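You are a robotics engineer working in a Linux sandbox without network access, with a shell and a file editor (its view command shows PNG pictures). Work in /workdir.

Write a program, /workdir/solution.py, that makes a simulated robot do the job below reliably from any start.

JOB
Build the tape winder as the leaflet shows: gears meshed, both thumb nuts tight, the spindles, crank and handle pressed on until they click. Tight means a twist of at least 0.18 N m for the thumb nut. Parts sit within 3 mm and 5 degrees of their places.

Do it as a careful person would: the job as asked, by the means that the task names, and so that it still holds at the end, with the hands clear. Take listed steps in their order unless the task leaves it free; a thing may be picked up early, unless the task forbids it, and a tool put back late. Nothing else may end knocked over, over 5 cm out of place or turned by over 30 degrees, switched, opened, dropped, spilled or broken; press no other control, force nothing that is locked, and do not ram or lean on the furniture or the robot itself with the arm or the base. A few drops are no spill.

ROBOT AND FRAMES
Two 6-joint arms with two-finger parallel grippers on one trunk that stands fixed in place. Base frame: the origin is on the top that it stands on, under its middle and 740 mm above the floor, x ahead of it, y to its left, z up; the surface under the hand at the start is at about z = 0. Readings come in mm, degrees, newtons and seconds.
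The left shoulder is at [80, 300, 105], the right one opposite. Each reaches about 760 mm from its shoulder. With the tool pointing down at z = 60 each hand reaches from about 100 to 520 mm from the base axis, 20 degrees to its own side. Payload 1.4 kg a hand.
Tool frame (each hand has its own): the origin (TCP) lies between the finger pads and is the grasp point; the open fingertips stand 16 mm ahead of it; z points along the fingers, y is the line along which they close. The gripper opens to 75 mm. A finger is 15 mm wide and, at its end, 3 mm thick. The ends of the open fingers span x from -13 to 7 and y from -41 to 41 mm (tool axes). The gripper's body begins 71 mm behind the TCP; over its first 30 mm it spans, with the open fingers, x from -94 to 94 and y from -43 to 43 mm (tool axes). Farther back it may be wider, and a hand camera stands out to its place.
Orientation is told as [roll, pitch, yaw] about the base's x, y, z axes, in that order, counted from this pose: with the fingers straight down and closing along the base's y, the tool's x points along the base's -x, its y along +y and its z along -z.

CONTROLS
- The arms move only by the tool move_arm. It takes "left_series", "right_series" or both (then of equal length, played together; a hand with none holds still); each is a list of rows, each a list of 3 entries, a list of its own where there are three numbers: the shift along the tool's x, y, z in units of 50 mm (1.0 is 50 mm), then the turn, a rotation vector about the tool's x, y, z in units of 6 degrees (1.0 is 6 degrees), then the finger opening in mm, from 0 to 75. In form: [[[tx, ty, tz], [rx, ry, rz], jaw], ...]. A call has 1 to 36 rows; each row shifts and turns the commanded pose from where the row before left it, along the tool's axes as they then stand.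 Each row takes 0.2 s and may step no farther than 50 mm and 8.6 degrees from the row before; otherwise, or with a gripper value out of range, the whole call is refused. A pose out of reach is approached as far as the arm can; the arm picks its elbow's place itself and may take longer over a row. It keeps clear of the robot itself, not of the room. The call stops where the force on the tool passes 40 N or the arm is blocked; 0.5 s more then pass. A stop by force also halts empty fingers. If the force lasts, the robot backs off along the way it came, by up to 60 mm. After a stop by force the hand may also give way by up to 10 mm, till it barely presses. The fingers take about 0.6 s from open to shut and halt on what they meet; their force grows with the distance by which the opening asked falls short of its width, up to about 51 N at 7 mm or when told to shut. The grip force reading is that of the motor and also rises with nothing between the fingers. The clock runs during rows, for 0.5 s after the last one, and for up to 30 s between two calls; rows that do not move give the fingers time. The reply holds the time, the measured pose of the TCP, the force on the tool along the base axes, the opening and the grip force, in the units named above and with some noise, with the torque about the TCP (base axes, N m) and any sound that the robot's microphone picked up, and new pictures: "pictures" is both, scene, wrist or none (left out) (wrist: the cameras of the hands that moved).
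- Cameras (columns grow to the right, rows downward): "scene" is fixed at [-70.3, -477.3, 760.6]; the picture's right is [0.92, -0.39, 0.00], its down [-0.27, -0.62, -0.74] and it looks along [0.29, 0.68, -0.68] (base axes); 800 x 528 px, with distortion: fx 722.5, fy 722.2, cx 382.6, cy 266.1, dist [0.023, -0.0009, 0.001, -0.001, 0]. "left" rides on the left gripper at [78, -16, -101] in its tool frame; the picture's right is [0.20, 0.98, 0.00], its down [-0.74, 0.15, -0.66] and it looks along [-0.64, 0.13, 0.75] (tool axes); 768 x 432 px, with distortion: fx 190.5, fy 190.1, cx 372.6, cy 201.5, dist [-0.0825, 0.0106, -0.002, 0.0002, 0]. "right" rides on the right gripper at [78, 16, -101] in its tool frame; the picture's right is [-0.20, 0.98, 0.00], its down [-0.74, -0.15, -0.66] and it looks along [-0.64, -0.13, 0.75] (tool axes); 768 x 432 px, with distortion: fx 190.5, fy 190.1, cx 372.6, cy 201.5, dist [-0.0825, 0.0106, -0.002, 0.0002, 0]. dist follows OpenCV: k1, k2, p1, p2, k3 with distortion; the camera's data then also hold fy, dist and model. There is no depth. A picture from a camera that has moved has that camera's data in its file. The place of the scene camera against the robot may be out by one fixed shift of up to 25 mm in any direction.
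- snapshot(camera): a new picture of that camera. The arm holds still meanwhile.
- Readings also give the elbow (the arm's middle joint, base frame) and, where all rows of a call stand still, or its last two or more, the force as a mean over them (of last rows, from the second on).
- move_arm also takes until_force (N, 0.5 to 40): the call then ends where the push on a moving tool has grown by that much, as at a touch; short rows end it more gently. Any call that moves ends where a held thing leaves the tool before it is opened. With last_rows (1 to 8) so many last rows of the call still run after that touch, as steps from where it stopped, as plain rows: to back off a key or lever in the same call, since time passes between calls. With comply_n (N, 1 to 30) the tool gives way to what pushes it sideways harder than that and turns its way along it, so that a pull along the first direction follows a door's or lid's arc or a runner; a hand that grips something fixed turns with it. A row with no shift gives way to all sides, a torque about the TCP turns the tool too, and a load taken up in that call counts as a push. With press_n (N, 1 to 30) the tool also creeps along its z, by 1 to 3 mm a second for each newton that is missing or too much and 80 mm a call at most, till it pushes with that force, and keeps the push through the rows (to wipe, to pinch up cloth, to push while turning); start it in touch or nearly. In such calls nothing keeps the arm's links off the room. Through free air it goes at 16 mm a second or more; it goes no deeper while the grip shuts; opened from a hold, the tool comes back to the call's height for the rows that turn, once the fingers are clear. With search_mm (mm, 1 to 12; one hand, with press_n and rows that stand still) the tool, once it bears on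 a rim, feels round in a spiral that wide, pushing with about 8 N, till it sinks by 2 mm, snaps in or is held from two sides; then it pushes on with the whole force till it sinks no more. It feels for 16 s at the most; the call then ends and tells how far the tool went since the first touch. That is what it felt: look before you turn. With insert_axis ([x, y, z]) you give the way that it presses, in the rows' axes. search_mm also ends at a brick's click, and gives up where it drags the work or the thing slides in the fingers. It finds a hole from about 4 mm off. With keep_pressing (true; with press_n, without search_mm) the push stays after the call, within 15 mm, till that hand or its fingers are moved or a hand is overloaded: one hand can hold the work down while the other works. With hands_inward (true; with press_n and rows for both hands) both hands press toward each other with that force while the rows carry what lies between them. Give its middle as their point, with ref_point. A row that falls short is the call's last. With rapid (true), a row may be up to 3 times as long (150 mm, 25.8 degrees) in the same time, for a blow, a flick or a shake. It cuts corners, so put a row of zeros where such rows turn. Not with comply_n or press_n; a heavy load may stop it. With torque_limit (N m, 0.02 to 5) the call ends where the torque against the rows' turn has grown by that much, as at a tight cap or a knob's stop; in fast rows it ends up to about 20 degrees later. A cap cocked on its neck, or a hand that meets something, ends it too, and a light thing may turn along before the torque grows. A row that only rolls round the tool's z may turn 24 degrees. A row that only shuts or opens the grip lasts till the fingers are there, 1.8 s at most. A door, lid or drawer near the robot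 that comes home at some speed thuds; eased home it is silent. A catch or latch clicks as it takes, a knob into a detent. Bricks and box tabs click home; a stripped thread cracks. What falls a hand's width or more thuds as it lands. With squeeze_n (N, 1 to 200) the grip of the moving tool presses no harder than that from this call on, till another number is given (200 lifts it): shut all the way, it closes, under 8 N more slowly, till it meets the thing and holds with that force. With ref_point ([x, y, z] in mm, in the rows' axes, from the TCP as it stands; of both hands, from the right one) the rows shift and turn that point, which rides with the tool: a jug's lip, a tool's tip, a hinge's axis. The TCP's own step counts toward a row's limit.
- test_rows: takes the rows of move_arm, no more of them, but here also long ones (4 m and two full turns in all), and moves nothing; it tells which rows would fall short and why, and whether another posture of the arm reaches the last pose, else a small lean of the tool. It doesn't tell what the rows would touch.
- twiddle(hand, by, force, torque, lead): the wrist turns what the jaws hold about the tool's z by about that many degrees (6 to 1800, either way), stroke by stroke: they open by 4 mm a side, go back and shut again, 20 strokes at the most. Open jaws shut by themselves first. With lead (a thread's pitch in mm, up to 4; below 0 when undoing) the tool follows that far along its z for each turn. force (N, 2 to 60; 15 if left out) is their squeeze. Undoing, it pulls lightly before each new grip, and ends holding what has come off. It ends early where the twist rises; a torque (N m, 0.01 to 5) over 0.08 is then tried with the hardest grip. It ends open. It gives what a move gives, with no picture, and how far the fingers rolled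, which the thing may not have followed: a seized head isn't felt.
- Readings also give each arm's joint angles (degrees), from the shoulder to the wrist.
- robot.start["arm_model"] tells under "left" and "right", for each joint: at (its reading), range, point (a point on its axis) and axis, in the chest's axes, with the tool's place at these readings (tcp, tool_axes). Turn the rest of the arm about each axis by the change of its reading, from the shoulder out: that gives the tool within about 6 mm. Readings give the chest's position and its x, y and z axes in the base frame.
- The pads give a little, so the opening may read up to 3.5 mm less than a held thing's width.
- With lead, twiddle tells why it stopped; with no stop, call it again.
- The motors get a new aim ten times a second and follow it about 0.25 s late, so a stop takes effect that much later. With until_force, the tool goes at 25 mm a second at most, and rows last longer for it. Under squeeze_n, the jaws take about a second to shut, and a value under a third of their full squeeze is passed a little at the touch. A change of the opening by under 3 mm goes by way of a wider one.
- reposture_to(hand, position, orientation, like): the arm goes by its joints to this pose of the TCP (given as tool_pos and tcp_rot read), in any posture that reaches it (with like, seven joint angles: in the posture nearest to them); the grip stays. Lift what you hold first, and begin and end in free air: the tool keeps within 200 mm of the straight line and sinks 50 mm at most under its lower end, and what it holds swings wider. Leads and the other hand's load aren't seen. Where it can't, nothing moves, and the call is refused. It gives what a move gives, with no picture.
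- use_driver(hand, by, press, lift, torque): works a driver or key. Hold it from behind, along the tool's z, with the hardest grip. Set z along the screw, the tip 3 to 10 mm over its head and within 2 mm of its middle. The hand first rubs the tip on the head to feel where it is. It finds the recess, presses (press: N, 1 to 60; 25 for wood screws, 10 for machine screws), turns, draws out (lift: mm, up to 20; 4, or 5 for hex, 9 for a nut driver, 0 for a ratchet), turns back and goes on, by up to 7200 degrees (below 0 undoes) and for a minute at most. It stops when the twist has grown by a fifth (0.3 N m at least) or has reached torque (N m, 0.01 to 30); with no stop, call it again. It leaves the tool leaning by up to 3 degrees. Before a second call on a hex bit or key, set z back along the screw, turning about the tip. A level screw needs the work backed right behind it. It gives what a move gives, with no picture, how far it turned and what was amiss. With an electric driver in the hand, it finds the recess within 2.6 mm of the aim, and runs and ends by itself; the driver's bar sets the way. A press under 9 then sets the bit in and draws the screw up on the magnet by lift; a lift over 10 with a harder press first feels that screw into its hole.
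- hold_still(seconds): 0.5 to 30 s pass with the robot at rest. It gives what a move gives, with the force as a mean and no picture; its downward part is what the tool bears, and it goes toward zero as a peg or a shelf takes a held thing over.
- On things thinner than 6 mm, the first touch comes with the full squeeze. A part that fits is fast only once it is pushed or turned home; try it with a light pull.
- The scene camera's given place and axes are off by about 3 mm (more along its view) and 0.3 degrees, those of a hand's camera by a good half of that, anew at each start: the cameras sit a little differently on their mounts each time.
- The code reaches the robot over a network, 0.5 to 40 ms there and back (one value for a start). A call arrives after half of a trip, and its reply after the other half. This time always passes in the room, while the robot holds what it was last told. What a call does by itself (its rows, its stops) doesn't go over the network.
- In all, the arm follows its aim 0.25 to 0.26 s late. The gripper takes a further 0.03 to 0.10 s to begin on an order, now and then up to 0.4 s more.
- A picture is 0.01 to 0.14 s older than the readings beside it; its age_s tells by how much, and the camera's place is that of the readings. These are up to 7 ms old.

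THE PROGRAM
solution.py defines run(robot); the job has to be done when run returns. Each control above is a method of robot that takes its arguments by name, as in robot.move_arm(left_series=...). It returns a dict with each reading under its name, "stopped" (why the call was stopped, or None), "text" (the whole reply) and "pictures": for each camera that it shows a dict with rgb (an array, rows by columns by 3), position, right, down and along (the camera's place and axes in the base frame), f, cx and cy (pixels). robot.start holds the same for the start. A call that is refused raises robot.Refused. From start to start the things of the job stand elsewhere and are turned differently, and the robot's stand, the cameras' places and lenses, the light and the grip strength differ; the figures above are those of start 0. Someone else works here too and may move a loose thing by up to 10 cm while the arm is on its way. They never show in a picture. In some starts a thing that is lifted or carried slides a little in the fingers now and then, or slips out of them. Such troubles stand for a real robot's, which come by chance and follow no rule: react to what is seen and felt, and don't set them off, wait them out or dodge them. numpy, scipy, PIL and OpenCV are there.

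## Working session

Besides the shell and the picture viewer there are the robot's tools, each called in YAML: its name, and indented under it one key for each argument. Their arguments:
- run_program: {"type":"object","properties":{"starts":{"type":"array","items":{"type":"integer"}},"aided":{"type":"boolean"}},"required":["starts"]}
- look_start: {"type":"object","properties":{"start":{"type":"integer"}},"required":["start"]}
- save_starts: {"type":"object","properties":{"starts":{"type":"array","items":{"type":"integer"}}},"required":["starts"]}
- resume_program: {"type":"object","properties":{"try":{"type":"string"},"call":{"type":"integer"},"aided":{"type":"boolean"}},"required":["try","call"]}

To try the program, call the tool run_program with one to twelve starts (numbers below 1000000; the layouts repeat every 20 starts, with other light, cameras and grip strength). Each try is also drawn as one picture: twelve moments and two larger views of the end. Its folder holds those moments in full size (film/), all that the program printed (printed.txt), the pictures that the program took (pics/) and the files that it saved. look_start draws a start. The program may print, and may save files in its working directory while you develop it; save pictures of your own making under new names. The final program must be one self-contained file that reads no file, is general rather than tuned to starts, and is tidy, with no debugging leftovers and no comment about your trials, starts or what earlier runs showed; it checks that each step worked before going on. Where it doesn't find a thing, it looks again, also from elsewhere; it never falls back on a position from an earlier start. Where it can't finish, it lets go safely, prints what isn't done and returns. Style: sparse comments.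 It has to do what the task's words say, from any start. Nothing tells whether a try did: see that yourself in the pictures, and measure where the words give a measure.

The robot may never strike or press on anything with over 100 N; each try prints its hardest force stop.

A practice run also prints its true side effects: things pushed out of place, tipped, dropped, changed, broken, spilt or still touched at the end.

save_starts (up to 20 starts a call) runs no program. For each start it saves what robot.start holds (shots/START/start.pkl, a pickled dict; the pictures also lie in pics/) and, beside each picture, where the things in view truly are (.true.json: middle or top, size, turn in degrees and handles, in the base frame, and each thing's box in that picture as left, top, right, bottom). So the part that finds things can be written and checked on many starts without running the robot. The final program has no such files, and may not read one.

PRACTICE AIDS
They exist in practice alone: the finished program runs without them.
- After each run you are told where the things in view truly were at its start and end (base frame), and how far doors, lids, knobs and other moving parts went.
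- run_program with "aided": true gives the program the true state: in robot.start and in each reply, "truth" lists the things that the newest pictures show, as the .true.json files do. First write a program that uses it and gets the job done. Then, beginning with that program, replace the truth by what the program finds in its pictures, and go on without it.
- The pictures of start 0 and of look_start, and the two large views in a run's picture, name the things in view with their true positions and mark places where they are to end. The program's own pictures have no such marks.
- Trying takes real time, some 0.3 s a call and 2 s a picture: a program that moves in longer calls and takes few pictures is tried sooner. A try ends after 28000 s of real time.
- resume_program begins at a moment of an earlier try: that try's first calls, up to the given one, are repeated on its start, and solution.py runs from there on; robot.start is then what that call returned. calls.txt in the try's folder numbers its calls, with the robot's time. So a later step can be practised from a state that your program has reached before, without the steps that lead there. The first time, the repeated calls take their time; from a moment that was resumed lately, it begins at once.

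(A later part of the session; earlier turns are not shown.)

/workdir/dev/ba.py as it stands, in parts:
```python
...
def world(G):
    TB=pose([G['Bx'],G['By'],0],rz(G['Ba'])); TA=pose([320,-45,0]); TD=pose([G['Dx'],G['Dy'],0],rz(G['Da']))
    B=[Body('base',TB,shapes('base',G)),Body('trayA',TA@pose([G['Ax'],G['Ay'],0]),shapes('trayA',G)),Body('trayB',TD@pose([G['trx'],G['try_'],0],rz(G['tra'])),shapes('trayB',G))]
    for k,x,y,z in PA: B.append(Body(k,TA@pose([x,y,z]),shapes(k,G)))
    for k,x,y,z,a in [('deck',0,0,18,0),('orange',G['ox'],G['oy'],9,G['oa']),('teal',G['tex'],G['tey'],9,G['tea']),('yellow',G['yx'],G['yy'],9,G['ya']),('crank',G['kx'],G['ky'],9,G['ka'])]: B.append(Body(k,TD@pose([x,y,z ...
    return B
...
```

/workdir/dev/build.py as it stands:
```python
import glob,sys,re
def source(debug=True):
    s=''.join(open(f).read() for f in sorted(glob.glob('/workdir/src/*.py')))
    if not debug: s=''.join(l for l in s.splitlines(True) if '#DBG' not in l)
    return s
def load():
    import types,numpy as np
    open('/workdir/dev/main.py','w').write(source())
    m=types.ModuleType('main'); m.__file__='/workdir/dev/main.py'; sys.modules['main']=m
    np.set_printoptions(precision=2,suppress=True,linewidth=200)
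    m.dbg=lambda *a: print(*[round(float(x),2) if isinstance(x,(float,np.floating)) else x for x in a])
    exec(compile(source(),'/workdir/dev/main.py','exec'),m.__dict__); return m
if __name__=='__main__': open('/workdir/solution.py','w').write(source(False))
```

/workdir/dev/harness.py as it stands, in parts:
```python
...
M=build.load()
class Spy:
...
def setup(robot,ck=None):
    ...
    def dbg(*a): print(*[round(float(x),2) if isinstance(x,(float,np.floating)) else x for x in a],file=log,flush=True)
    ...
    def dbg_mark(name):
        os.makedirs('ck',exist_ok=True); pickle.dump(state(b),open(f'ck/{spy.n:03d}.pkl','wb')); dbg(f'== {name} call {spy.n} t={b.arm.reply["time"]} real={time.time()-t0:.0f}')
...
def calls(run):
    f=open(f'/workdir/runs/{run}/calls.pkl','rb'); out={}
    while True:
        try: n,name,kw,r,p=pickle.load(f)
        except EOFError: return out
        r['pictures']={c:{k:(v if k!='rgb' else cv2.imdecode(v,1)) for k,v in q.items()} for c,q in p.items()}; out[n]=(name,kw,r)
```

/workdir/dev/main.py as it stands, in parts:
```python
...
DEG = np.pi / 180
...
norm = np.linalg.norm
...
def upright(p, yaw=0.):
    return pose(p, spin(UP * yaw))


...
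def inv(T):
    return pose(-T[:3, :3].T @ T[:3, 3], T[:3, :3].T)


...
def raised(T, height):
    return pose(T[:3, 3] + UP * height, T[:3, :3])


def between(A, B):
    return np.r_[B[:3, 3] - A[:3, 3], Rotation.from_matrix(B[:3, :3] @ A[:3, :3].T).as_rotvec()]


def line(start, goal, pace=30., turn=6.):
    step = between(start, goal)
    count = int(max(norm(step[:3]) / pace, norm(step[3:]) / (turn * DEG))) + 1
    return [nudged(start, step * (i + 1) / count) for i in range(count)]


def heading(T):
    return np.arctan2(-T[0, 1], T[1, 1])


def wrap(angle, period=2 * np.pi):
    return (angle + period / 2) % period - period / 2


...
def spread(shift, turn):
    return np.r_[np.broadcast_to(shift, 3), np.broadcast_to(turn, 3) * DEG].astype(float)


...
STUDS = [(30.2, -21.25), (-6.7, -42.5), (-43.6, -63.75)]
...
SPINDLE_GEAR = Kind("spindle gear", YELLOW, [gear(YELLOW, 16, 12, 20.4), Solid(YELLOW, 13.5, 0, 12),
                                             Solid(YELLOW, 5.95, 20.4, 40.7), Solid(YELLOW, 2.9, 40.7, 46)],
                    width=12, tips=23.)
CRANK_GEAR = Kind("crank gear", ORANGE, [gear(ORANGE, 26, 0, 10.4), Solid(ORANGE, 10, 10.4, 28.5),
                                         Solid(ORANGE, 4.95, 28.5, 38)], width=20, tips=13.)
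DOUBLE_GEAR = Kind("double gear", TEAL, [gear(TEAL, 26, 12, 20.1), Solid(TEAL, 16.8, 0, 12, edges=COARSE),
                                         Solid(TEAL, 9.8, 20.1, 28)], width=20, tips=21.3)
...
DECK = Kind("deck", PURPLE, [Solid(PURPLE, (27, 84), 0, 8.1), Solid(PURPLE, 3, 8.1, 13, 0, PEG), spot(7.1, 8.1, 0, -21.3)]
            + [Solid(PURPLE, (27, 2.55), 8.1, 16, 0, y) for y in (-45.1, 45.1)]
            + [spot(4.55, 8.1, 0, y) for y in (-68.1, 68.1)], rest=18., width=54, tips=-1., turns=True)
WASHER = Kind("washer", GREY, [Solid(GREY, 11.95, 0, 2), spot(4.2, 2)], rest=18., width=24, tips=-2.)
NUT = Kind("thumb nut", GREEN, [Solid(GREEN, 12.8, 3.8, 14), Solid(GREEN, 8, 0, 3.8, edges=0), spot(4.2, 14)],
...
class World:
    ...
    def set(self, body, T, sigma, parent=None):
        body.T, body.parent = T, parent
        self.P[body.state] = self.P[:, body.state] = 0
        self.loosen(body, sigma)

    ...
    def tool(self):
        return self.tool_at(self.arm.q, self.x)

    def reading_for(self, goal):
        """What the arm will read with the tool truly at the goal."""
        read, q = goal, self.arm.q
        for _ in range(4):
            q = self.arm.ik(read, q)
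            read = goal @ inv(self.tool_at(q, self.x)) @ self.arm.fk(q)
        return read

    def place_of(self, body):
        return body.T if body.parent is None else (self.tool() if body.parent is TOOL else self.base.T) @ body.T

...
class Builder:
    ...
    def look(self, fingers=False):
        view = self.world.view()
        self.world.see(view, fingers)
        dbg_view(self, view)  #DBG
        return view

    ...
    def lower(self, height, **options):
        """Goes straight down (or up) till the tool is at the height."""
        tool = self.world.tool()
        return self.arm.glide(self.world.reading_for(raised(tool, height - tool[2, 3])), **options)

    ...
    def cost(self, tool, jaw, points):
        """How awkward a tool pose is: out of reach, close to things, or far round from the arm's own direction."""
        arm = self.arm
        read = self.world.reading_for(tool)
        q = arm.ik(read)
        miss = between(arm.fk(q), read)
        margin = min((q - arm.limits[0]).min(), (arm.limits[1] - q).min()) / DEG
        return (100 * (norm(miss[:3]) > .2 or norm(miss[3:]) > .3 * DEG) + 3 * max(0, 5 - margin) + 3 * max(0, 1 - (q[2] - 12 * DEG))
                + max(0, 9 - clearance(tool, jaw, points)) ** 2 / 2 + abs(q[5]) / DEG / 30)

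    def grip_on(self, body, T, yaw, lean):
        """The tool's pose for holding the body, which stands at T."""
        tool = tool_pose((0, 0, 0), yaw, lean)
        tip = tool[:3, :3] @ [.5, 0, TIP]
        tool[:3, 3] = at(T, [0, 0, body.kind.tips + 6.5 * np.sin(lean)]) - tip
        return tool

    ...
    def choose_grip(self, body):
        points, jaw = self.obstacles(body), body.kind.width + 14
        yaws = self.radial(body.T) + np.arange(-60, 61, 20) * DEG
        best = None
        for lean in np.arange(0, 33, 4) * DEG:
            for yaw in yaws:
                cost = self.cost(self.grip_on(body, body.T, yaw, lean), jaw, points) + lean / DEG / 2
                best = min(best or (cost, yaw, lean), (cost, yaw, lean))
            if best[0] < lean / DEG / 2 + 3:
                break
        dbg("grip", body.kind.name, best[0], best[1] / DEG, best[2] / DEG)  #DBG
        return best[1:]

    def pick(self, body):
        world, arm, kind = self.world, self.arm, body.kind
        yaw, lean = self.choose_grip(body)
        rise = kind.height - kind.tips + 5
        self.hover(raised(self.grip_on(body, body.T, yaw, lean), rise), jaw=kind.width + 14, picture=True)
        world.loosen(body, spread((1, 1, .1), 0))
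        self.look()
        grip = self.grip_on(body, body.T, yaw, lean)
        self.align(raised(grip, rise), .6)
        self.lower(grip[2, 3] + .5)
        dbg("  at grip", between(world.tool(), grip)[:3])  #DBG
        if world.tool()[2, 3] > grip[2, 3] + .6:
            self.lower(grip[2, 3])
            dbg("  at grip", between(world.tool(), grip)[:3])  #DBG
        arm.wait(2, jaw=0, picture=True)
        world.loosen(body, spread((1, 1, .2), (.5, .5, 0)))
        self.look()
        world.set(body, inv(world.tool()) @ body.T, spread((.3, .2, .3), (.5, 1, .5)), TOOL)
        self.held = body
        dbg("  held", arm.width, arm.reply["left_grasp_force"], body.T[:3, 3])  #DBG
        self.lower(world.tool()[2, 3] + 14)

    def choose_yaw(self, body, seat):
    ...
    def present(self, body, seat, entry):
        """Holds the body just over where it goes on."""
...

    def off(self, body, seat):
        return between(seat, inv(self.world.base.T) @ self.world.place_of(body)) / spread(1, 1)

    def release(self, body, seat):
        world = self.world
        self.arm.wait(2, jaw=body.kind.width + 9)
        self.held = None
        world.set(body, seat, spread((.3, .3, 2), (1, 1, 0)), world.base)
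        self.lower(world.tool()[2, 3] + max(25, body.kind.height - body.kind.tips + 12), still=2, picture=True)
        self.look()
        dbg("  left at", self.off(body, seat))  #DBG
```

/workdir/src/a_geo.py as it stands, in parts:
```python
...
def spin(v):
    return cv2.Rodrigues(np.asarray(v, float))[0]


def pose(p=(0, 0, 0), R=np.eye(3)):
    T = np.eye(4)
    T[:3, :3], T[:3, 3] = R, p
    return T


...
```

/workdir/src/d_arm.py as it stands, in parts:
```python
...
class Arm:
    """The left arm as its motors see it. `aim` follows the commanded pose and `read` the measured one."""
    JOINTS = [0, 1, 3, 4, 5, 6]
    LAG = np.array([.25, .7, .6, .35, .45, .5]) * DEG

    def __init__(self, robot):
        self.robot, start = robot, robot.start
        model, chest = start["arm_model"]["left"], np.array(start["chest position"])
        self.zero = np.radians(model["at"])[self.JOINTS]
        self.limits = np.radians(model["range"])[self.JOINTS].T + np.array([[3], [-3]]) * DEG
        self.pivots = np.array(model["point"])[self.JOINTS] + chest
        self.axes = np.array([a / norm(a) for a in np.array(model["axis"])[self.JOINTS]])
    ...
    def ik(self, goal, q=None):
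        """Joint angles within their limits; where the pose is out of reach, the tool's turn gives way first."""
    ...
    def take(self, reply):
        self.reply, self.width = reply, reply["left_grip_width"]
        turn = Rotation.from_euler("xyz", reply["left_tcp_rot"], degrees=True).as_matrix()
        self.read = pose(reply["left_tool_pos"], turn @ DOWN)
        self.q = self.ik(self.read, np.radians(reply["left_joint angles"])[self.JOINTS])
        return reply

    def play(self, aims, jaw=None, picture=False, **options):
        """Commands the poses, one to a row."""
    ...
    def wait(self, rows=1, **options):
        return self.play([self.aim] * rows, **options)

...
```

```bash
cd /workdir; cat runs/005_start0/log.txt | sed 's/np.float32//g; s/np.float64//g; s/array//g' | grep -v '^found' | cut -c1-220; head -3 runs/005_start0/calls.txt
```

```text
   pic1 nu [0. 0. 0.] 
   pic2 nu [-0.09  0.17  0.08] 
   pic3 nu [-0.28 -0.31 -0.36] 
   pic4 nu [-0.12 -0.28 -0.06] 
   pic5 nu [ 0.38 -0.17  0.01] 
   pic6 nu [-0.88  0.33  0.27] 
cal [ 1.07  1.11  1.37 -0.01 -0.42  2.61] 6.12 [-0.11 -1.59  0.04  0.51  0.58] [ 0.5  -0.94  1.07] [-0.13 -0.31 -0.17] [-0.34  0.32 -0.19]
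== survey call 6 t=26.7 real=34
base (([292.39, 192.79,  -0.03]), (-1.3))
deck (([390.17, 443.1 ,  18.01]), (-9.4))
spindle gear (([310.25, 390.56,   9.14]), (-9.8))
crank gear (([258.78, 526.22,   9.16]), (-3.0))
double gear (([238.81, 408.03,   8.93]), (-2.6))
crank (([330.71, 513.75,   8.78]), (-7.8))
bearing (([221.31, -51.1 ,  15.01]), (0.1))
bearing (([222.74,  10.79,  14.96]), (0.1))
bearing (([ 219.4 , -113.11,   14.96]), (-0.0))
thumb nut (([329.31, -53.62,   8.89]), (-0.1))
thumb nut (([330.68,   8.81,   8.96]), (-0.1))
washer (([275.57, -52.86,  18.22]), (-0.1))
washer (([276.9 ,   9.24,  17.93]), (0.2))
pillar (([384.85,   7.67,   9.15]), (-0.3))
pillar (([383.85, -55.5 ,   8.83]), (-0.1))
idler spindle (([ 328.21, -115.83,    8.99]), (-0.3))
drive spindle (([ 274.04, -114.53,    9.02]), (-0.2))
handle (([ 382.88, -117.93,    9.05]), (-0.3))
grip bearing 0.1 -60.63 0.0
   pic7 nu [-0.63 -0.77  0.07] 
  align [-0.51 -0.3   0.53] [-0.13 -0.24  0.1 ]
  at grip [-0.89  0.15 -1.09]
  at grip [-1.08  0.14 -0.58]
   pic11 nu [-0.81 -0.83 -0.15] 
  held 20.0 51.2 [ 2.32 -0.52 17.18]
== picked call 12 t=45.4 real=49
yaw 0.85
   pic13 nu [-0.17 -0.57  0.06] crank3:0.4/0.0
  in hand 20.0 [ 1.99 -0.48 16.43] [-0.29  0.71 60.55]
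  align [ 1.05  0.23 -0.27] [ 0.24  0.1  -0.08]
  align [ 0.15 -0.17 -0.87] [ 0.02 -0.07  0.11]
   pic16 nu [-0.22 -0.74  0.07] 
  over [-0.26  0.05 11.13 -0.15 -0.52 -0.14]
== over call 16 t=57.6 real=65
creep [-0.35  0.18 10.92 -0.05 -0.53 -0.14]
creep [-0.45  0.28 10.83 -0.05 -0.53 -0.14]
creep [-0.48  0.38 10.65 -0.04 -0.43 -0.14]
down [-0.44  0.38  7.23 -0.17 -0.62 -0.14] [-0.3, -1.3, 1.7]
down [-0.13 -0.36  6.22 -0.38 -0.69 -0.14] [0.4, -0.6, 2.3]
down [-0.26 -0.32  2.66 -0.37 -0.59 -0.14] [-1.1, -0.5, 1.3]
down [ 0.06 -0.5   0.76 -0.38 -0.69 -0.14] [0.6, -0.4, 4.5]
down [ 0.06 -0.5   0.66 -0.38 -0.69 -0.14] [0.5, -0.9, 5.0]
   [25 t=73.5] move_arm {'press_n': 8} None  [2.5, -1.2, 9.7]
press [ 0.06 -0.73  0.36 -0.48 -0.68 -0.04]
   [26 t=75.0] move_arm {'press_n': 20} None  [3.4, -0.5, 17.1]
press [ 0.02 -0.56 -0.48 -0.62 -0.96 -0.04]
   pic26 nu [-0.08 -0.54  1.08] 
seen [ 0.11 -0.23  0.74 -0.67 -1.22 -0.03] [ 1.89 -0.43 16.43]
   pic28 nu [ 0.21 -0.59  0.22] 
  left at [ 0.05  0.06  0.74  0.   -0.13 -0.  ]
== placed call 28 t=79.4 real=90
grip bearing 0.1 -65.29 0.0
   pic29 nu [-0.03 -0.6  -0.13] 
  align [-0.19  0.21  1.17] [-0.06 -0.15  0.03]
  at grip [-0.02 -0.31 -0.42]
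   pic32 nu [-0.16 -0.53 -0.3 ] 
  held 20.5 50.6 [-0.43 -0.44 16.22]
== picked call 33 t=94.0 real=104
yaw 2.25
   pic34 nu [-0.09 -0.4  -0.18] spind2:0.3/0.0
  in hand 20.5 [-0.63 -0.44 16.29] [-0.41  1.02 65.47]
  align [-0.1  -0.24 -0.06] [-0.06 -0.12  0.01]
   pic36 nu [-0.06 -0.28 -0.07] spind2:0.3/0.0
  over [ 0.12  0.39 10.12 -0.05  0.07 -0.04]
== over call 36 t=103.6 real=118
down [ 0.01  0.36  6.85  0.01  0.14 -0.04] [1.4, -1.1, 1.6]
down [ 0.23 -0.05  4.65 -0.19  0.04 -0.04] [-0.1, 0.8, 2.1]
down [ 0.09 -0.2   1.5  -0.16  0.26 -0.03] [-0.3, -0.7, 2.2]
down [ 0.21 -0.11  0.39 -0.21  0.17  0.06] [-0.5, -0.3, 3.6]
down [ 0.21 -0.2   0.39 -0.21  0.17  0.06] [-0.4, -1.1, 5.3]
   [42 t=112.6] move_arm {'press_n': 8} None  [2.0, -1.7, 9.0]
press [ 0.23 -0.31 -0.02 -0.27  0.09  0.06]
   [43 t=114.2] move_arm {'press_n': 20} None  [2.5, -2.6, 19.5]
press [ 0.27 -0.61 -0.94 -0.38 -0.07  0.06]
   pic43 nu [-0.03 -0.23  0.6 ] spind2:0.2/0.0
seen [ 0.34 -0.54 -0.25 -0.49 -0.15  0.05] [-0.77 -0.45 16.54]
   pic45 nu [-0.03 -0.21 -0.  ] deck1:0.9/0.3 spind2:0.0/0.0
  left at [ 0.06  0.05  0.59 -0.26 -0.01  0.  ]
== placed call 45 t=118.8 real=141
grip bearing 1.34 -68.84 0.0
   pic46 nu [-0.54 -0.45 -0.34] 
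  align [-0.18  0.6  -1.23] [ 0.2  -0.03  0.18]
  align [ 0.12 -0.8   2.27] [-0.08 -0.14 -0.12]
  align [-0.08 -0.1  -0.03] [ 0.17  0.06 -0.02]
  at grip [-0.42  1.01 -3.87]
  at grip [-0.28  0.79  1.62]
   pic52 nu [-0.51 -0.51 -0.17] 
  held 20.9 51.0 [ 1.97 -0.33 15.31]
== picked call 53 t=139.6 real=159
yaw 0.1
   pic54 nu [-0.31 -0.25 -0.25] spind2:0.0/0.0
  in hand 20.9 [ 1.67 -0.29 14.98] [-0.16  0.23 68.82]
  align [ 0.04 -0.76  0.52] [0.17 0.09 0.13]
  align [-0.16  0.14 -0.68] [-0.05  0.15 -0.17]
   pic57 nu [-0.4  -0.13 -0.27] spind2:0.0/0.0
  over [ 0.13  0.04 10.68 -0.43 -0.7   0.19]
== over call 57 t=151.2 real=174
   [58 t=154.2] move_arm {'press_n': 8} None  [2.0, -0.5, 7.5]
press [-0.78 -0.74  0.78 -0.43 -0.43  0.19]
   [59 t=155.8] move_arm {'press_n': 20} None  [1.6, -4.0, 17.7]
press [-0.36 -0.47 -0.13 -0.58 -0.57  0.19]
   pic59 nu [-0.54 -0.23  0.04] 
seen [-0.52 -0.59  0.16 -0.82 -0.94  0.23] [ 1.51 -0.24 15.15]
   pic61 nu [-0.6  -0.45 -0.42] 
  left at [-0.12 -0.22 -0.23 -0.12 -0.01  0.  ]
== placed call 61 t=159.8 real=189
1 2.2 s move_arm
2 8.9 s move_arm
3 12.7 s move_arm
```

```bash
cd /workdir; cat > dev/lag.py <<'E'
import sys; sys.path.insert(0,'/workdir/dev')
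from harness import *; from main import *
run=sys.argv[1]; C=calls(run)
class R: pass
r=R(); r.start=pickle.load(open(f'runs/{run}/start.pkl','rb')); A=Arm(r); cmd=A.read; q0=A.q; qc0=q0
for n,(name,kw,rep) in C.items():
    for row in kw.get('left_series',[]): cmd=cmd@pose(np.array(row[0])*50,spin(np.array(row[1])*6*DEG))
    A.take(rep); qc=A.ik(cmd)
    if int(sys.argv[2])<=n<=int(sys.argv[3]): print(n,'dc',(qc-qc0)/DEG,'dq',(A.q-q0)/DEG,'lag',(qc-A.q)/DEG,'dz',round(cmd[2,3]-A.read[2,3],1))
    q0=A.q; qc0=qc
    if 'press_n' in kw: cmd=A.read
E
python3 dev/lag.py 005_start0 7 24; python3 dev/lag.py 005_start0 46 52
```

```text
7 dc [ 28.06  27.2  -14.05   4.3   -8.   -23.74] dq [ 28.51  26.92 -14.59   3.87  -7.65 -23.42] lag [-0.29  0.82 -0.06 -0.04 -0.17 -0.01] dz -4.4
8 dc [-0.71 -0.24  0.14  0.1  -0.46 -0.02] dq [-0.85  0.01 -0.08  0.3  -0.6  -0.25] lag [-0.15  0.57  0.15 -0.24 -0.02  0.23] dz -3.9
9 dc [ 0.07  0.6   1.5  -2.09 -0.    0.09] dq [ 0.01  0.58  1.36 -2.04 -0.01  0.01] lag [-0.1   0.58  0.29 -0.29 -0.02  0.31] dz -4.5
10 dc [-0.03 -0.63 -0.1  -0.23  0.   -0.05] dq [-0.03 -0.04  0.16 -0.22 -0.01 -0.03] lag [-0.1  -0.01  0.03 -0.29 -0.01  0.28] dz -0.2
11 dc [ 0. -0.  0. -0.  0.  0.] dq [-0.05  0.05 -0.11 -0.15 -0.11  0.15] lag [-0.04 -0.07  0.14 -0.15  0.1   0.13] dz -0.2
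12 dc [-0.15 -1.45 -3.16  3.47 -0.1   0.01] dq [-0.   -0.42 -2.54  2.85  0.09 -0.  ] lag [-0.19 -1.1  -0.48  0.47 -0.1   0.15] dz 8.4
13 dc [-36.99  -6.66  13.83  -4.28   0.52  17.36] dq [-36.97  -7.96  12.78  -3.49   0.58  17.42] lag [-0.2   0.2   0.57 -0.32 -0.16  0.08] dz -3.1
14 dc [ 0.24  0.5  -0.69  0.46  0.17  0.25] dq [ 0.24  0.14 -0.28  0.24 -0.02  0.34] lag [-0.2   0.56  0.16 -0.1   0.03 -0.  ] dz -3.4
15 dc [ 0.    0.37 -0.41  0.22  0.18 -0.09] dq [-0.02  0.33 -0.56  0.47  0.14 -0.22] lag [-0.18  0.6   0.31 -0.35  0.07  0.13] dz -4.3
16 dc [-0. -0.  0. -0. -0. -0.] dq [ 0.01 -0.02  0.03 -0.01  0.    0.01] lag [-0.18  0.62  0.28 -0.34  0.07  0.13] dz -4.3
17 dc [ 0.  0. -0.  0.  0.  0.] dq [ 0.04  0.01  0.04 -0.02  0.1   0.04] lag [-0.22  0.61  0.25 -0.32 -0.03  0.09] dz -4.1
18 dc [-0. -0.  0. -0. -0. -0.] dq [-0.01 -0.02  0.05 -0.03 -0.   -0.01] lag [-0.21  0.63  0.19 -0.29 -0.03  0.1 ] dz -4.0
19 dc [ 0.  0. -0.  0.  0. -0.] dq [-0.03  0.09 -0.06  0.06 -0.02 -0.03] lag [-0.18  0.54  0.26 -0.36 -0.    0.13] dz -3.8
20 dc [ 0.01  0.29  0.58 -0.75  0.07  0.01] dq [-0.02  0.02  0.75 -0.99 -0.05 -0.02] lag [-0.15  0.8   0.09 -0.12  0.12  0.16] dz -4.4
21 dc [-0.02  0.03  0.74 -0.99 -0.05 -0.02] dq [ 0.01  0.05  0.16 -0.35 -0.17  0.01] lag [-0.19  0.79  0.67 -0.75  0.24  0.13] dz -6.8
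22 dc [ 0.01  0.05  0.16 -0.35 -0.17  0.01] dq [-0.01  0.31  0.46 -0.67 -0.02 -0.01] lag [-0.17  0.52  0.37 -0.43  0.1   0.14] dz -4.2
23 dc [-0.01  0.32  0.44 -0.67 -0.02 -0.01] dq [ 0.02  0.12  0.28 -0.5   0.02  0.02] lag [-0.2   0.73  0.53 -0.61  0.05  0.11] dz -5.9
24 dc [ 0.02  0.12  0.28 -0.5   0.03  0.02] dq [-0.    0.01  0.01 -0.02 -0.   -0.  ] lag [-0.18  0.84  0.79 -1.08  0.07  0.13] dz -7.7
46 dc [ 35.45  42.62 -69.02  25.05   0.55  -0.15] dq [ 35.33  42.84 -69.37  27.42   0.53  -0.37] lag [ 0.03 -2.08 -4.29  3.46  0.13  0.01] dz 33.8
47 dc [-0.05 -0.93 -0.7   0.    0.21  0.12] dq [-0.07 -1.54  0.09 -0.56  0.09 -0.06] lag [ 0.05 -1.47 -5.08  4.02  0.24  0.19] dz 32.7
48 dc [0.02 0.08 0.17 0.   0.12 0.19] dq [-0.05 -0.27  1.35 -0.78  0.03  0.25] lag [ 0.11 -1.12 -6.25  4.8   0.33  0.13] dz 34.9
49 dc [ 0.07 -0.2  -0.2   0.    0.09 -0.06] dq [ 0.05 -0.12 -0.35  0.16  0.08 -0.05] lag [ 0.13 -1.2  -6.11  4.63  0.35  0.13] dz 34.9
50 dc [ 0.05  1.32  0.38 -0.55 -0.    0.07] dq [ 0.03  0.09  1.45 -1.63 -0.    0.03] lag [ 0.15  0.03 -7.17  5.72  0.35  0.16] dz 30.2
51 dc [-0.02  0.11  1.69 -1.26 -0.   -0.04] dq [ 0.02 -0.05  1.37 -1.21  0.01  0.02] lag [ 0.1   0.19 -6.85  5.67  0.34  0.1 ] dz 27.8
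52 dc [ 0. -0.  0. -0.  0.  0.] dq [-0.01 -0.29  0.58 -0.6  -0.02 -0.01] lag [ 0.12  0.48 -7.44  6.26  0.35  0.11] dz 28.2
```

```bash
cd /workdir; python3 - <<'E'
p='src/f_job.py'; s=open(p).read()
s=s.replace('''        self.lower(grip[2, 3] + .5)
        dbg("  at grip", between(world.tool(), grip)[:3])  #DBG
        if world.tool()[2, 3] > grip[2, 3] + .6:
            self.lower(grip[2, 3])
            dbg("  at grip", between(world.tool(), grip)[:3])  #DBG
''','''        self.lower(grip[2, 3] + 1)
        for _ in range(3):
            left = world.tool()[2, 3] - grip[2, 3]
            dbg("  at grip", between(world.tool(), grip)[:3])  #DBG
            if left > .6:
                arm.play([raised(arm.aim, -min(left, 2))] * 2)
            else:
                break
''')
s=s.replace("3 * max(0, 5 - margin) + 3 * max(0, 1 - (q[2] - 12 * DEG))","max(0, 8 - margin) + max(0, 40 - q[2] / DEG) / 2")
s=s.replace('''    def off(self, body, seat):''','''    def press(self, force, rows=6, aims=None, **options):
        """Pushes straight down with the force."""
        arm = self.arm
        down = self.world.reading_for(raised(self.world.tool(), -10))[:3, 3] - arm.read[:3, 3]
        axis = arm.aim[:3, :3].T @ down / norm(down)
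        return arm.play(aims or [arm.aim] * rows, press_n=force, insert_axis=axis.tolist(), **options)

    def sink(self, body, seat, height):
        """Lowers the held body till it is that far over its seat, or bears on something."""
        self.lower(self.world.tool()[2, 3] - self.off(body, seat)[2] + height, touching=True)
        dbg("  sunk", height, self.off(body, seat), self.arm.reply["left_force"])  #DBG
        return self.off(body, seat)[2]

    def off(self, body, seat):''')
s=s.replace("world.set(body, seat, spread((.3, .3, 2), (1, 1, 0)), world.base)","world.set(body, left, spread((.3, .3, 2), (1, 1, 3 * bool(body.kind.teeth or body.kind.turns))), world.base)")
s=s.replace('''        self.arm.wait(2, jaw=body.kind.width + 9)
''','''        left = upright(seat[:3, 3], heading(inv(world.base.T) @ world.place_of(body)))
        self.arm.wait(2, jaw=body.kind.width + 9)
''')
s=s.replace('''        dbg("grip", body.kind.name, best[0], best[1] / DEG, best[2] / DEG)  #DBG''','''        dbg("grip", body.kind.name, best[0], best[1] / DEG, best[2] / DEG, self.arm.ik(self.grip_on(body, body.T, *best[1:])) / DEG)  #DBG''')
open(p,'w').write(s)
p='src/b_parts.py'; s=open(p).read()
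s=s.replace("width=24, tips=-2.","width=24, tips=-3.")
open(p,'w').write(s)
p='src/d_arm.py'; s=open(p).read()
s=s.replace("[.25, .7, .6, .35, .45, .5]","[.2, .7, .45, .35, .2, .25]")
open(p,'w').write(s)
E
cat > solution.py <<'E'
import sys; sys.path.insert(0,'/workdir/dev')
from harness import *
from main import *
def mesh(Ta,Na,Tb,Nb):
    d=Tb[:2,3]-Ta[:2,3]; th=np.arctan2(d[1],d[0]); return wrap(Na*(th-heading(Ta))+Nb*(th+np.pi-heading(Tb))-np.pi)
def run(robot):
    b=setup(robot,'/workdir/runs/005_start0/ck/061.pkl'); dbg=M.dbg; w=b.world; a=b.arm
    one=lambda k:[o for o in w.bodies if o.kind is k][0]
    for kind,k in ((SPINDLE_GEAR,0),(CRANK_GEAR,2)):
        o=one(kind); b.pick(o); M.dbg_mark('picked')
        seat=b.choose_yaw(o,pose([*STUDS[k],17.5]))
        b.present(o,seat,24.5); M.dbg_mark('over')
        b.sink(o,seat,2)
        b.press(8); dbg('press',b.off(o,seat))
        b.press(15); dbg('press',b.off(o,seat))
        b.release(o,seat); M.dbg_mark('placed')
    o=one(DOUBLE_GEAR); dbg('teal yaw on tray',heading(o.T)/DEG,heading(one(DECK).T)/DEG); b.pick(o); M.dbg_mark('picked')
    seat=b.choose_yaw(o,pose([*STUDS[1],17.5]))
    b.present(o,seat,28); M.dbg_mark('over')
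    def rep(): 
        T=inv(w.base.T)@w.place_of(o); dbg('  state',b.off(o,seat),'yaw',heading(T)/DEG,'upper',mesh(one(SPINDLE_GEAR).T,16,T,26)/DEG,'lower',mesh(one(CRANK_GEAR).T,26,T@upright((0,0,0),-6.92*DEG),16)/DEG,heading(one(SPINDLE_GEAR).T)/DEG,heading(one(CRANK_GEAR).T)/DEG)
    rep(); b.sink(o,seat,7); rep()
    b.press(3,picture=True); b.look(); rep()
    for i in range(8):
        c=w.place_of(o)[:3,3]; goal=upright(c,5*DEG)@pose(-c)@w.tool(); step=inv(a.read)@w.reading_for(goal)
        b.press(3,aims=line(a.aim,a.aim@step,5,2)+[a.aim@step],picture=True); b.look(); rep()
        if b.off(o,seat)[2]<3: break
    b.press(12,picture=True); b.look(); rep()
    b.release(o,seat); M.dbg_mark('placed')
E
cat > dev/log.sh <<'E'
cat /workdir/runs/$1*/log.txt | sed 's/np.float32//g; s/np.float64//g; s/array//g; s/  */ /g; s/\[ /[/g; s/ \]/]/g' | grep -v '^found' | grep -v '^ pic[0-9]* nu \[[^]]*\] $' | cut -c1-${2:-200}
E
```

```text
(no output)
```

resume_program:
  try: "005_start0"
  call: 61

```text
start 0: the program ran to its end; ended at 307 s after 59 calls; force stops 1, the hardest at 40 N; side effects: none; picture: runs/006_start0/film.png
truly, at the start (base frame, mm): winder base middle [305.0, 200.0, 38.0], turned -90.0 degrees; ball bearing middle [239.0, 17.0, 19.0], turned -90.0 degrees; ball bearing middle [239.0, -45.0, 19.0], turned -90.0 degrees; ball bearing middle [239.0, -107.0, 19.0], turned -90.0 degrees; crank gear middle [265.0, 532.0, 28.0], turned -98.0 degrees; double gear middle [247.0, 414.0, 23.0], turned -98.0 degrees; spindle gear middle [319.0, 398.0, 32.0], turned -98.0 degrees; cassette deck middle [397.0, 452.0, 26.0], turned -98.0 degrees; pillar middle [401.0, 17.0, 26.0], turned -90.0 degrees; washer middle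 [293.0, 17.0, 19.0], turned -90.0 degrees; pillar middle [401.0, -45.0, 26.0], turned -90.0 degrees; washer middle [293.0, -45.0, 19.0], turned -90.0 degrees; thumb nut middle [347.0, 17.0, 16.0], turned -90.0 degrees; thumb nut middle [347.0, -45.0, 16.0], turned -90.0 degrees; drive spindle middle [293.0, -107.0, 20.0], turned -90.0 degrees; idler spindle middle [347.0, -107.0, 20.0], turned -90.0 degrees
truly, at the end (base frame, mm): winder base middle [305.0, 200.0, 38.0], turned -90.0 degrees; crank gear middle [261.0, 136.0, 37.0], turned 172.0 degrees; double gear middle [298.0, 158.0, 32.0], turned -168.0 degrees; spindle gear middle [334.0, 180.0, 41.0], turned -150.0 degrees; cassette deck middle [397.0, 452.0, 26.0], turned -98.0 degrees; pillar middle [401.0, 17.0, 26.0], turned -90.0 degrees; washer middle [293.0, 17.0, 19.0], turned -90.0 degrees; pillar middle [401.0, -45.0, 26.0], turned -90.0 degrees; washer middle [293.0, -45.0, 19.0], turned -90.0 degrees; thumb nut middle [347.0, 17.0, 16.0], turned -90.0 degrees; thumb nut middle [347.0, -45.0, 16.0], turned -90.0 degrees; drive spindle middle [293.0, -107.0, 20.0], turned -90.0 degrees; idler spindle middle [347.0, -107.0, 20.0], turned -90.0 degrees; crank arm middle [335.0, 507.0, 19.0], turned -98.0 degrees; crank handle middle [401.0, -107.0, 22.0], turned -90.0 degrees; winder parts board middle [320.0, -45.0, 11.0], turned -90.0 degrees
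```

```bash
cd /workdir; sh dev/log.sh 006
```

```text
grip spindle gear 0.08 19.77 0.0 [-19.77 11.28 109.89 58.82 90. 0.01]
 [62 t=165.3] move_arm {} None stops so far: 1, the hardest at 40 N [-0.5, 0.8, 1.2]
 [63 t=168.2] move_arm {} None stops so far: 1, the hardest at 40 N [0.7, -0.3, 2.0]
 align [0.73 -0.19 0.93] [0.15 -0.07 -0.14]
 [64 t=170.3] move_arm {} None stops so far: 1, the hardest at 40 N [-0.2, -0.4, 1.1]
 align [-0.97 0.11 -0.07] [0.09 0.12 0.06]
 [65 t=172.4] move_arm {} None stops so far: 1, the hardest at 40 N [-0.8, -1.0, 2.1]
 align [0.23 -0.39 0.63] [-0.16 -0.07 0.25]
 [66 t=174.6] move_arm {} None stops so far: 1, the hardest at 40 N [0.6, -0.5, 1.5]
 at grip [0.98 -0.56 -1.82]
 [67 t=175.5] move_arm {} None stops so far: 1, the hardest at 40 N [-0.8, -0.8, 1.9]
 at grip [0.19 -0.72 -0.21]
 [68 t=176.7] move_arm {} None stops so far: 1, the hardest at 40 N [0.6, 0.3, 3.3]
 held 10.6 51.4 [0.28 0.28 38.11]
 [69 t=179.0] move_arm {} None stops so far: 1, the hardest at 40 N [-0.4, 0.6, -2.1]
== picked call 69 t=179.0 real=28
yaw 0.09
 [70 t=184.5] move_arm {} None stops so far: 1, the hardest at 40 N [-0.3, -0.5, 1.0]
 pic70 nu [-0.07 -0.36 0.01] beari8:0.2/0.0
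 in hand 10.6 [0.3 0.22 38.28] [-0.11 -0.17 -29.39]
 [71 t=188.4] move_arm {} None stops so far: 1, the hardest at 40 N [-0.6, -0.1, 1.0]
 align [0.14 1.09 -0.1] [-0.24 -0.09 0.21]
 [72 t=190.6] move_arm {} None stops so far: 1, the hardest at 40 N [0.1, 0.1, 0.6]
 align [0.34 -0.91 0.3] [-0.1 0.17 -0.09]
 [73 t=192.7] move_arm {} None stops so far: 1, the hardest at 40 N [0.7, -1.0, 1.9]
 align [-1.06 -0.01 -0.1] [-0.11 -0.05 0.01]
 [74 t=194.9] move_arm {} None stops so far: 1, the hardest at 40 N [0.0, 0.1, 1.2]
 align [0.24 0.39 -0.2] [0.17 0.26 0.01]
 [75 t=195.6] move_arm {} None stops so far: 1, the hardest at 40 N [0.2, -0.5, 1.5]
 pic75 nu [-0.06 -0.41 0.05] beari8:0.2/0.0
 over [0.01 -0.5 11.26 -0.19 -0.47 -0.23]
== over call 75 t=195.6 real=54
 [76 t=198.6] move_arm {} None stops so far: 1, the hardest at 40 N [0.1, -0.2, 0.9]
 sunk 2 [0.38 -0.77 2.9 -0.19 -0.47 -0.23] [0.1, -0.2, 0.9]
 [77 t=200.3] move_arm {'press_n': 8, 'insert_axis': [0.014570437033951196, -0.005902440965186193, 0.9998764241421502]} None stops so far: 1, the hardest at 40 N [3.5, -1.5, 8.5]
press [0.42 -0.65 -0.39 -0.23 -0.56 -0.23]
 [78 t=202.1] move_arm {'press_n': 15, 'insert_axis': [0.030645920438461458, -0.006741948173433996, 0.9995075656018348]} None stops so far: 1, the hardest at 40 N [3.7, -2.0, 13.6]
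press [0.68 -0.73 -1.02 -0.37 -0.82 -0.23]
 [79 t=203.2] move_arm {} None stops so far: 1, the hardest at 40 N [3.1, -1.3, 13.9]
 [80 t=206.0] move_arm {} None stops so far: 1, the hardest at 40 N [-1.1, -0.8, -1.9]
 pic80 nu [0.28 -0.53 -0.23] beari8:0.2/0.0
 left at [0.03 -0.03 -0.81 0.04 0.08 0.07]
== placed call 80 t=206.0 real=70
grip crank gear 0.07 48.5 0.0 [-48.5 19.2 102.03 58.76 90. 0.]
 [81 t=214.7] move_arm {} None stops so far: 1, the hardest at 40 N [0.1, -0.1, 1.6]
 [82 t=217.5] move_arm {} None stops so far: 1, the hardest at 40 N [0.5, -0.3, 1.9]
 align [0.11 0.39 0.53] [-0.01 -0.22 -0.02]
 [83 t=219.7] move_arm {} None stops so far: 1, the hardest at 40 N [1.0, -0.1, 1.7]
 at grip [0.42 0.6 -1.65]
 [84 t=220.6] move_arm {} None stops so far: 1, the hardest at 40 N [0.1, -0.7, 1.8]
 at grip [0.1 0.15 -0.15]
 [85 t=221.7] move_arm {} None stops so far: 1, the hardest at 40 N [1.2, -0.8, 1.9]
 held 18.5 51.2 [0.04 0.2 28.45]
 [86 t=223.9] move_arm {} None stops so far: 1, the hardest at 40 N [0.4, -1.6, -3.0]
== picked call 86 t=223.9 real=94
yaw 4.38
 [87 t=231.2] move_arm {} None stops so far: 1, the hardest at 40 N [-0.6, -0.2, 1.6]
 pic87 nu [-0.22 -0.06 -0.22] beari6:0.3/0.0
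 in hand 18.5 [0.01 0.2 28.73] [0.23 0.78 -51.2]
 [88 t=234.6] move_arm {} None stops so far: 1, the hardest at 40 N [-0.6, 0.1, 0.5]
 align [0.55 -1.38 -0.4] [-0.21 -0.35 -0.21]
 [89 t=236.8] move_arm {} None stops so far: 1, the hardest at 40 N [0.4, -0.5, 1.4]
 align [0.65 0.92 0.9] [0.21 0.09 -0.11]
 [90 t=238.9] move_arm {} None stops so far: 1, the hardest at 40 N [0.9, 0.1, 1.1]
 align [-0.55 -0.18 -0.1] [-0. 0.01 0.39]
 [91 t=241.1] move_arm {} None stops so far: 1, the hardest at 40 N [0.1, -1.1, 1.3]
 align [-0.25 0.12 -0.9] [0.14 0.02 -0.11]
 [92 t=241.8] move_arm {} None stops so far: 1, the hardest at 40 N [-0.6, -0.9, 0.7]
 pic92 nu [-0.13 -0.15 -0.27] beari6:0.4/0.0
 over [0.41 -0.05 11.69 -0.09 -0.01 0.05]
== over call 92 t=241.8 real=131
 [93 t=244.4] move_arm {} None stops so far: 1, the hardest at 40 N [0.0, -0.2, 2.0]
 sunk 2 [1.07 -1.14 2.61 -0.3 -0.1 0.14] [0.0, -0.2, 2.0]
 [94 t=246.2] move_arm {'press_n': 8, 'insert_axis': [-0.007545691839748986, -0.0037908679225095473, 0.9999643452918984]} None stops so far: 1, the hardest at 40 N [1.8, -0.7, 9.1]
press [0.32 -0.6 -0.73 -0.16 0.05 0.15]
 [95 t=248.0] move_arm {'press_n': 15, 'insert_axis': [0.0069103969674228, -0.00295880199172871, 0.9999717455531062]} None stops so far: 1, the hardest at 40 N [1.1, -3.1, 14.6]
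press [0.32 -0.59 -1.17 -0.37 -0.17 0.24]
 [96 t=249.1] move_arm {} None stops so far: 1, the hardest at 40 N [0.0, -1.7, 13.8]
 [97 t=251.9] move_arm {} None stops so far: 1, the hardest at 40 N [-1.1, 0.4, -2.0]
 pic97 nu [0.1 -0.38 -0.5] beari6:0.3/0.0
 left at [-0.01 -0.1 -0.2 0.03 -0.26 0.34]
== placed call 97 t=251.9 real=157
teal yaw on tray -2.5 -9.59
grip double gear 0.07 31.05 0.0 [-31.04 -0.74 123.61 57.13 90. 0.01]
 [98 t=259.4] move_arm {} None stops so far: 1, the hardest at 40 N [-0.1, -0.5, 1.8]
 pic98 nu [-0.35 -0.21 0.36] spind2:0.0/0.0
 [99 t=262.7] move_arm {} None stops so far: 1, the hardest at 40 N [1.4, -0.1, 2.6]
 align [-0.41 -1.06 0.4] [0.01 -0.09 -0.22]
 [100 t=264.8] move_arm {} None stops so far: 1, the hardest at 40 N [1.5, -0.6, 1.1]
 align [-0.11 0.14 0.2] [-0.14 0.17 -0.02]
 [101 t=266.4] move_arm {} None stops so far: 1, the hardest at 40 N [-0.3, -0.2, 0.8]
 at grip [0.14 0.34 -1.11]
 [102 t=267.3] move_arm {} None stops so far: 1, the hardest at 40 N [0.5, 0.1, 2.7]
 at grip [0.04 0.25 -0.72]
 [103 t=268.2] move_arm {} None stops so far: 1, the hardest at 40 N [0.9, 0.5, 2.7]
 at grip [0.04 0.25 -0.62]
 [104 t=269.2] move_arm {} None stops so far: 1, the hardest at 40 N [0.3, -0.4, 3.5]
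 [105 t=270.3] move_arm {} None stops so far: 1, the hardest at 40 N [0.4, 0.7, 4.5]
 pic105 nu [-0.43 -0.11 0.28] crank5:0.8/0.3
 held 18.1 50.6 [-0.06 0.24 38.06]
 [106 t=272.4] move_arm {} None stops so far: 1, the hardest at 40 N [1.9, 0.2, -2.7]
== picked call 106 t=272.4 real=192
yaw 0.98
 [107 t=279.4] move_arm {} None stops so far: 1, the hardest at 40 N [0.2, 0.2, 0.8]
 in hand 18.1 [-0.11 0.27 37.67] [0.05 0.35 -33.44]
 [108 t=282.3] move_arm {} None stops so far: 1, the hardest at 40 N [1.2, 0.0, 1.9]
 align [0.23 0.36 0.74] [0.25 -0.06 0.19]
 [109 t=284.5] move_arm {} None stops so far: 1, the hardest at 40 N [0.9, -0.1, 1.2]
 align [0.43 0.06 0.24] [-0.2 0.23 -0.13]
 [110 t=286.6] move_arm {} None stops so far: 1, the hardest at 40 N [-1.1, -0.2, 0.3]
 align [-0.17 -0.74 0.54] [-0.02 -0.37 0.09]
 [111 t=288.8] move_arm {} None stops so far: 1, the hardest at 40 N [-0.7, -1.0, 0.6]
 align [0.13 1.16 0.14] [0.02 0.27 0.07]
 [112 t=289.5] move_arm {} None stops so far: 1, the hardest at 40 N [-0.7, -0.4, 2.4]
 over [0.19 -1.05 14.28 0.03 -0.36 0.11]
== over call 112 t=289.5 real=233
 state [0.19 -1.05 14.28 0.03 -0.36 0.11] yaw -85.84 upper -71.43 lower -143.39 -54.82 -91.66
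 [113 t=291.7] move_arm {} None stops so far: 1, the hardest at 40 N [-0.5, -1.3, 3.4]
 sunk 7 [0.88 -1.14 8.91 0.03 -0.36 0.11] [-0.5, -1.3, 3.4]
 state [0.88 -1.14 8.91 0.03 -0.36 0.11] yaw -85.84 upper -46.73 lower -166.41 -54.82 -91.66
 [114 t=293.4] move_arm {'press_n': 3, 'insert_axis': [-0.0007240396640122597, -0.009907323869315006, 0.9999506591328966]} None stops so far: 1, the hardest at 40 N [1.9, -2.5, 4.3]
 state [1.16 -1.18 8.68 0.07 -0.55 0.19] yaw -85.76 upper -35.15 lower 178.89 -55.01 -91.41
 [115 t=295.5] move_arm {'press_n': 3, 'insert_axis': [0.013973495074211584, -0.01644653265448308, 0.9997670993781782]} None stops so far: 1, the hardest at 40 N [-0.7, -0.4, 4.3]
 state [0.96 -0.6 8.5 -0.18 -0.64 4.5] yaw -81.45 upper 166.51 lower 146.13 -54.3 -91.36
 [116 t=297.6] move_arm {'press_n': 3, 'insert_axis': [0.018333301185677626, -0.012161890136643073, 0.9997579599562785]} None stops so far: 1, the hardest at 40 N [0.6, -2.0, 5.4]
 state [1.26 -0.71 8.37 -0.05 -0.98 9.6] yaw -76.35 upper 51.6 lower 35.41 -54.52 -90.69
 [117 t=299.9] move_arm {'press_n': 3, 'insert_axis': [0.021185317723073735, -0.01519232356373192, 0.9996601300530634]} None stops so far: 1, the hardest at 40 N [1.3, -2.3, 1.4]
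 state [0.66 0.21 2.59 0.42 -0.69 14.69] yaw -71.26 upper -53.85 lower 21.94 -60.05 -90.96
 [118 t=302.5] move_arm {'press_n': 12, 'insert_axis': [0.01302889067687807, -0.016317806678281817, 0.9997819648268015]} None stops so far: 1, the hardest at 40 N [3.0, -2.8, 12.9]
 state [0.82 -0.09 -0.2 0.3 -0.77 14.69] yaw -71.26 upper -24.51 lower -0.26 -60.56 -90.83
 [119 t=304.9] move_arm {} None stops so far: 1, the hardest at 40 N [-0.7, 1.0, 0.7]
 [120 t=307.2] move_arm {} None stops so far: 1, the hardest at 40 N [-1.2, -0.6, -1.6]
 left at [-0.02 0.04 -0.18 -0.22 0.12 14.01]
== placed call 120 t=307.2 real=293
```

```bash
cd /workdir; grep -v 'move_arm$' runs/006_start0/calls.txt | head; sed -n '58,64p' runs/006_start0/calls.txt; sed -n '58,64p' runs/005_start0/calls.txt; ls runs/006_start0 runs/006_start0/film; python3 - <<'E'
import sys; sys.path.insert(0,'dev')
from harness import *
C=calls('006_start0'); print(C[62][2]['text'][:1500]); print(len(C[62][1]['left_series']))
E
```

```text
17 60.9 s hold_still
18 63.4 s hold_still
19 65.9 s hold_still
58 154.4 s move_arm
59 155.9 s move_arm
60 157.3 s move_arm
61 159.6 s move_arm
62 165.3 s move_arm
63 168.2 s move_arm
64 170.3 s move_arm
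58 154.2 s move_arm
59 155.8 s move_arm
60 157.4 s move_arm
61 159.8 s move_arm
runs/006_start0:
calls.pkl
calls.txt
ck
film
film.png
log.txt
ov
pics
printed.txt
solution.py

runs/006_start0/film:
00_0s.png
01_27s.png
02_52s.png
03_69s.png
04_92s.png
05_113s.png
06_126s.png
07_154s.png
08_184s.png
09_218s.png
10_259s.png
11_307s.png
time: 165.3
left_tool_pos: [318.2, 401.2, 99.7]
left_tcp_rot: [0.7, -1.8, 18.1]
left_force: [-0.5, 0.8, 1.2]
left_mean force: [0.19, -0.09, 1.79]
left_torque: [-0.05, 0.03, 0.01]
left_grip_width: 25.7
left_grasp_force: 0.1
left_joint angles: [-20.7, 9.3, 0.0, 100.0, 68.9, 90.6, -2.6]
left_elbow: [119.7, 319.5, 367.4]
right_tool_pos: [397.4, -295.6, 119.1]
right_tcp_rot: [0.5, 1.8, 0.1]
right_force: [-0.4, -0.2, 0.4]
right_mean force: [0.13, -0.17, 0.08]
right_torque: [-0.03, -0.01, 0.03]
right_grip_width: 74.6
right_grasp_force: 0.1
right_joint angles: [0.5, 26.4, 0.0, 73.7, 81.8, 89.5, 0.4]
right_elbow: [197.2, -298.4, 342.6]
left joints allow a turn about the tool's z of: [120.0, -120.0]
chest position: [-0.0, -0.0, 105.0]
chest axes: [[1.0, 0.0, 0.0], [0.0, 1.0, 0.0], [0.0, 0.0, 1.0]]
stops so far: 1, the hardest at 40 N
23
```

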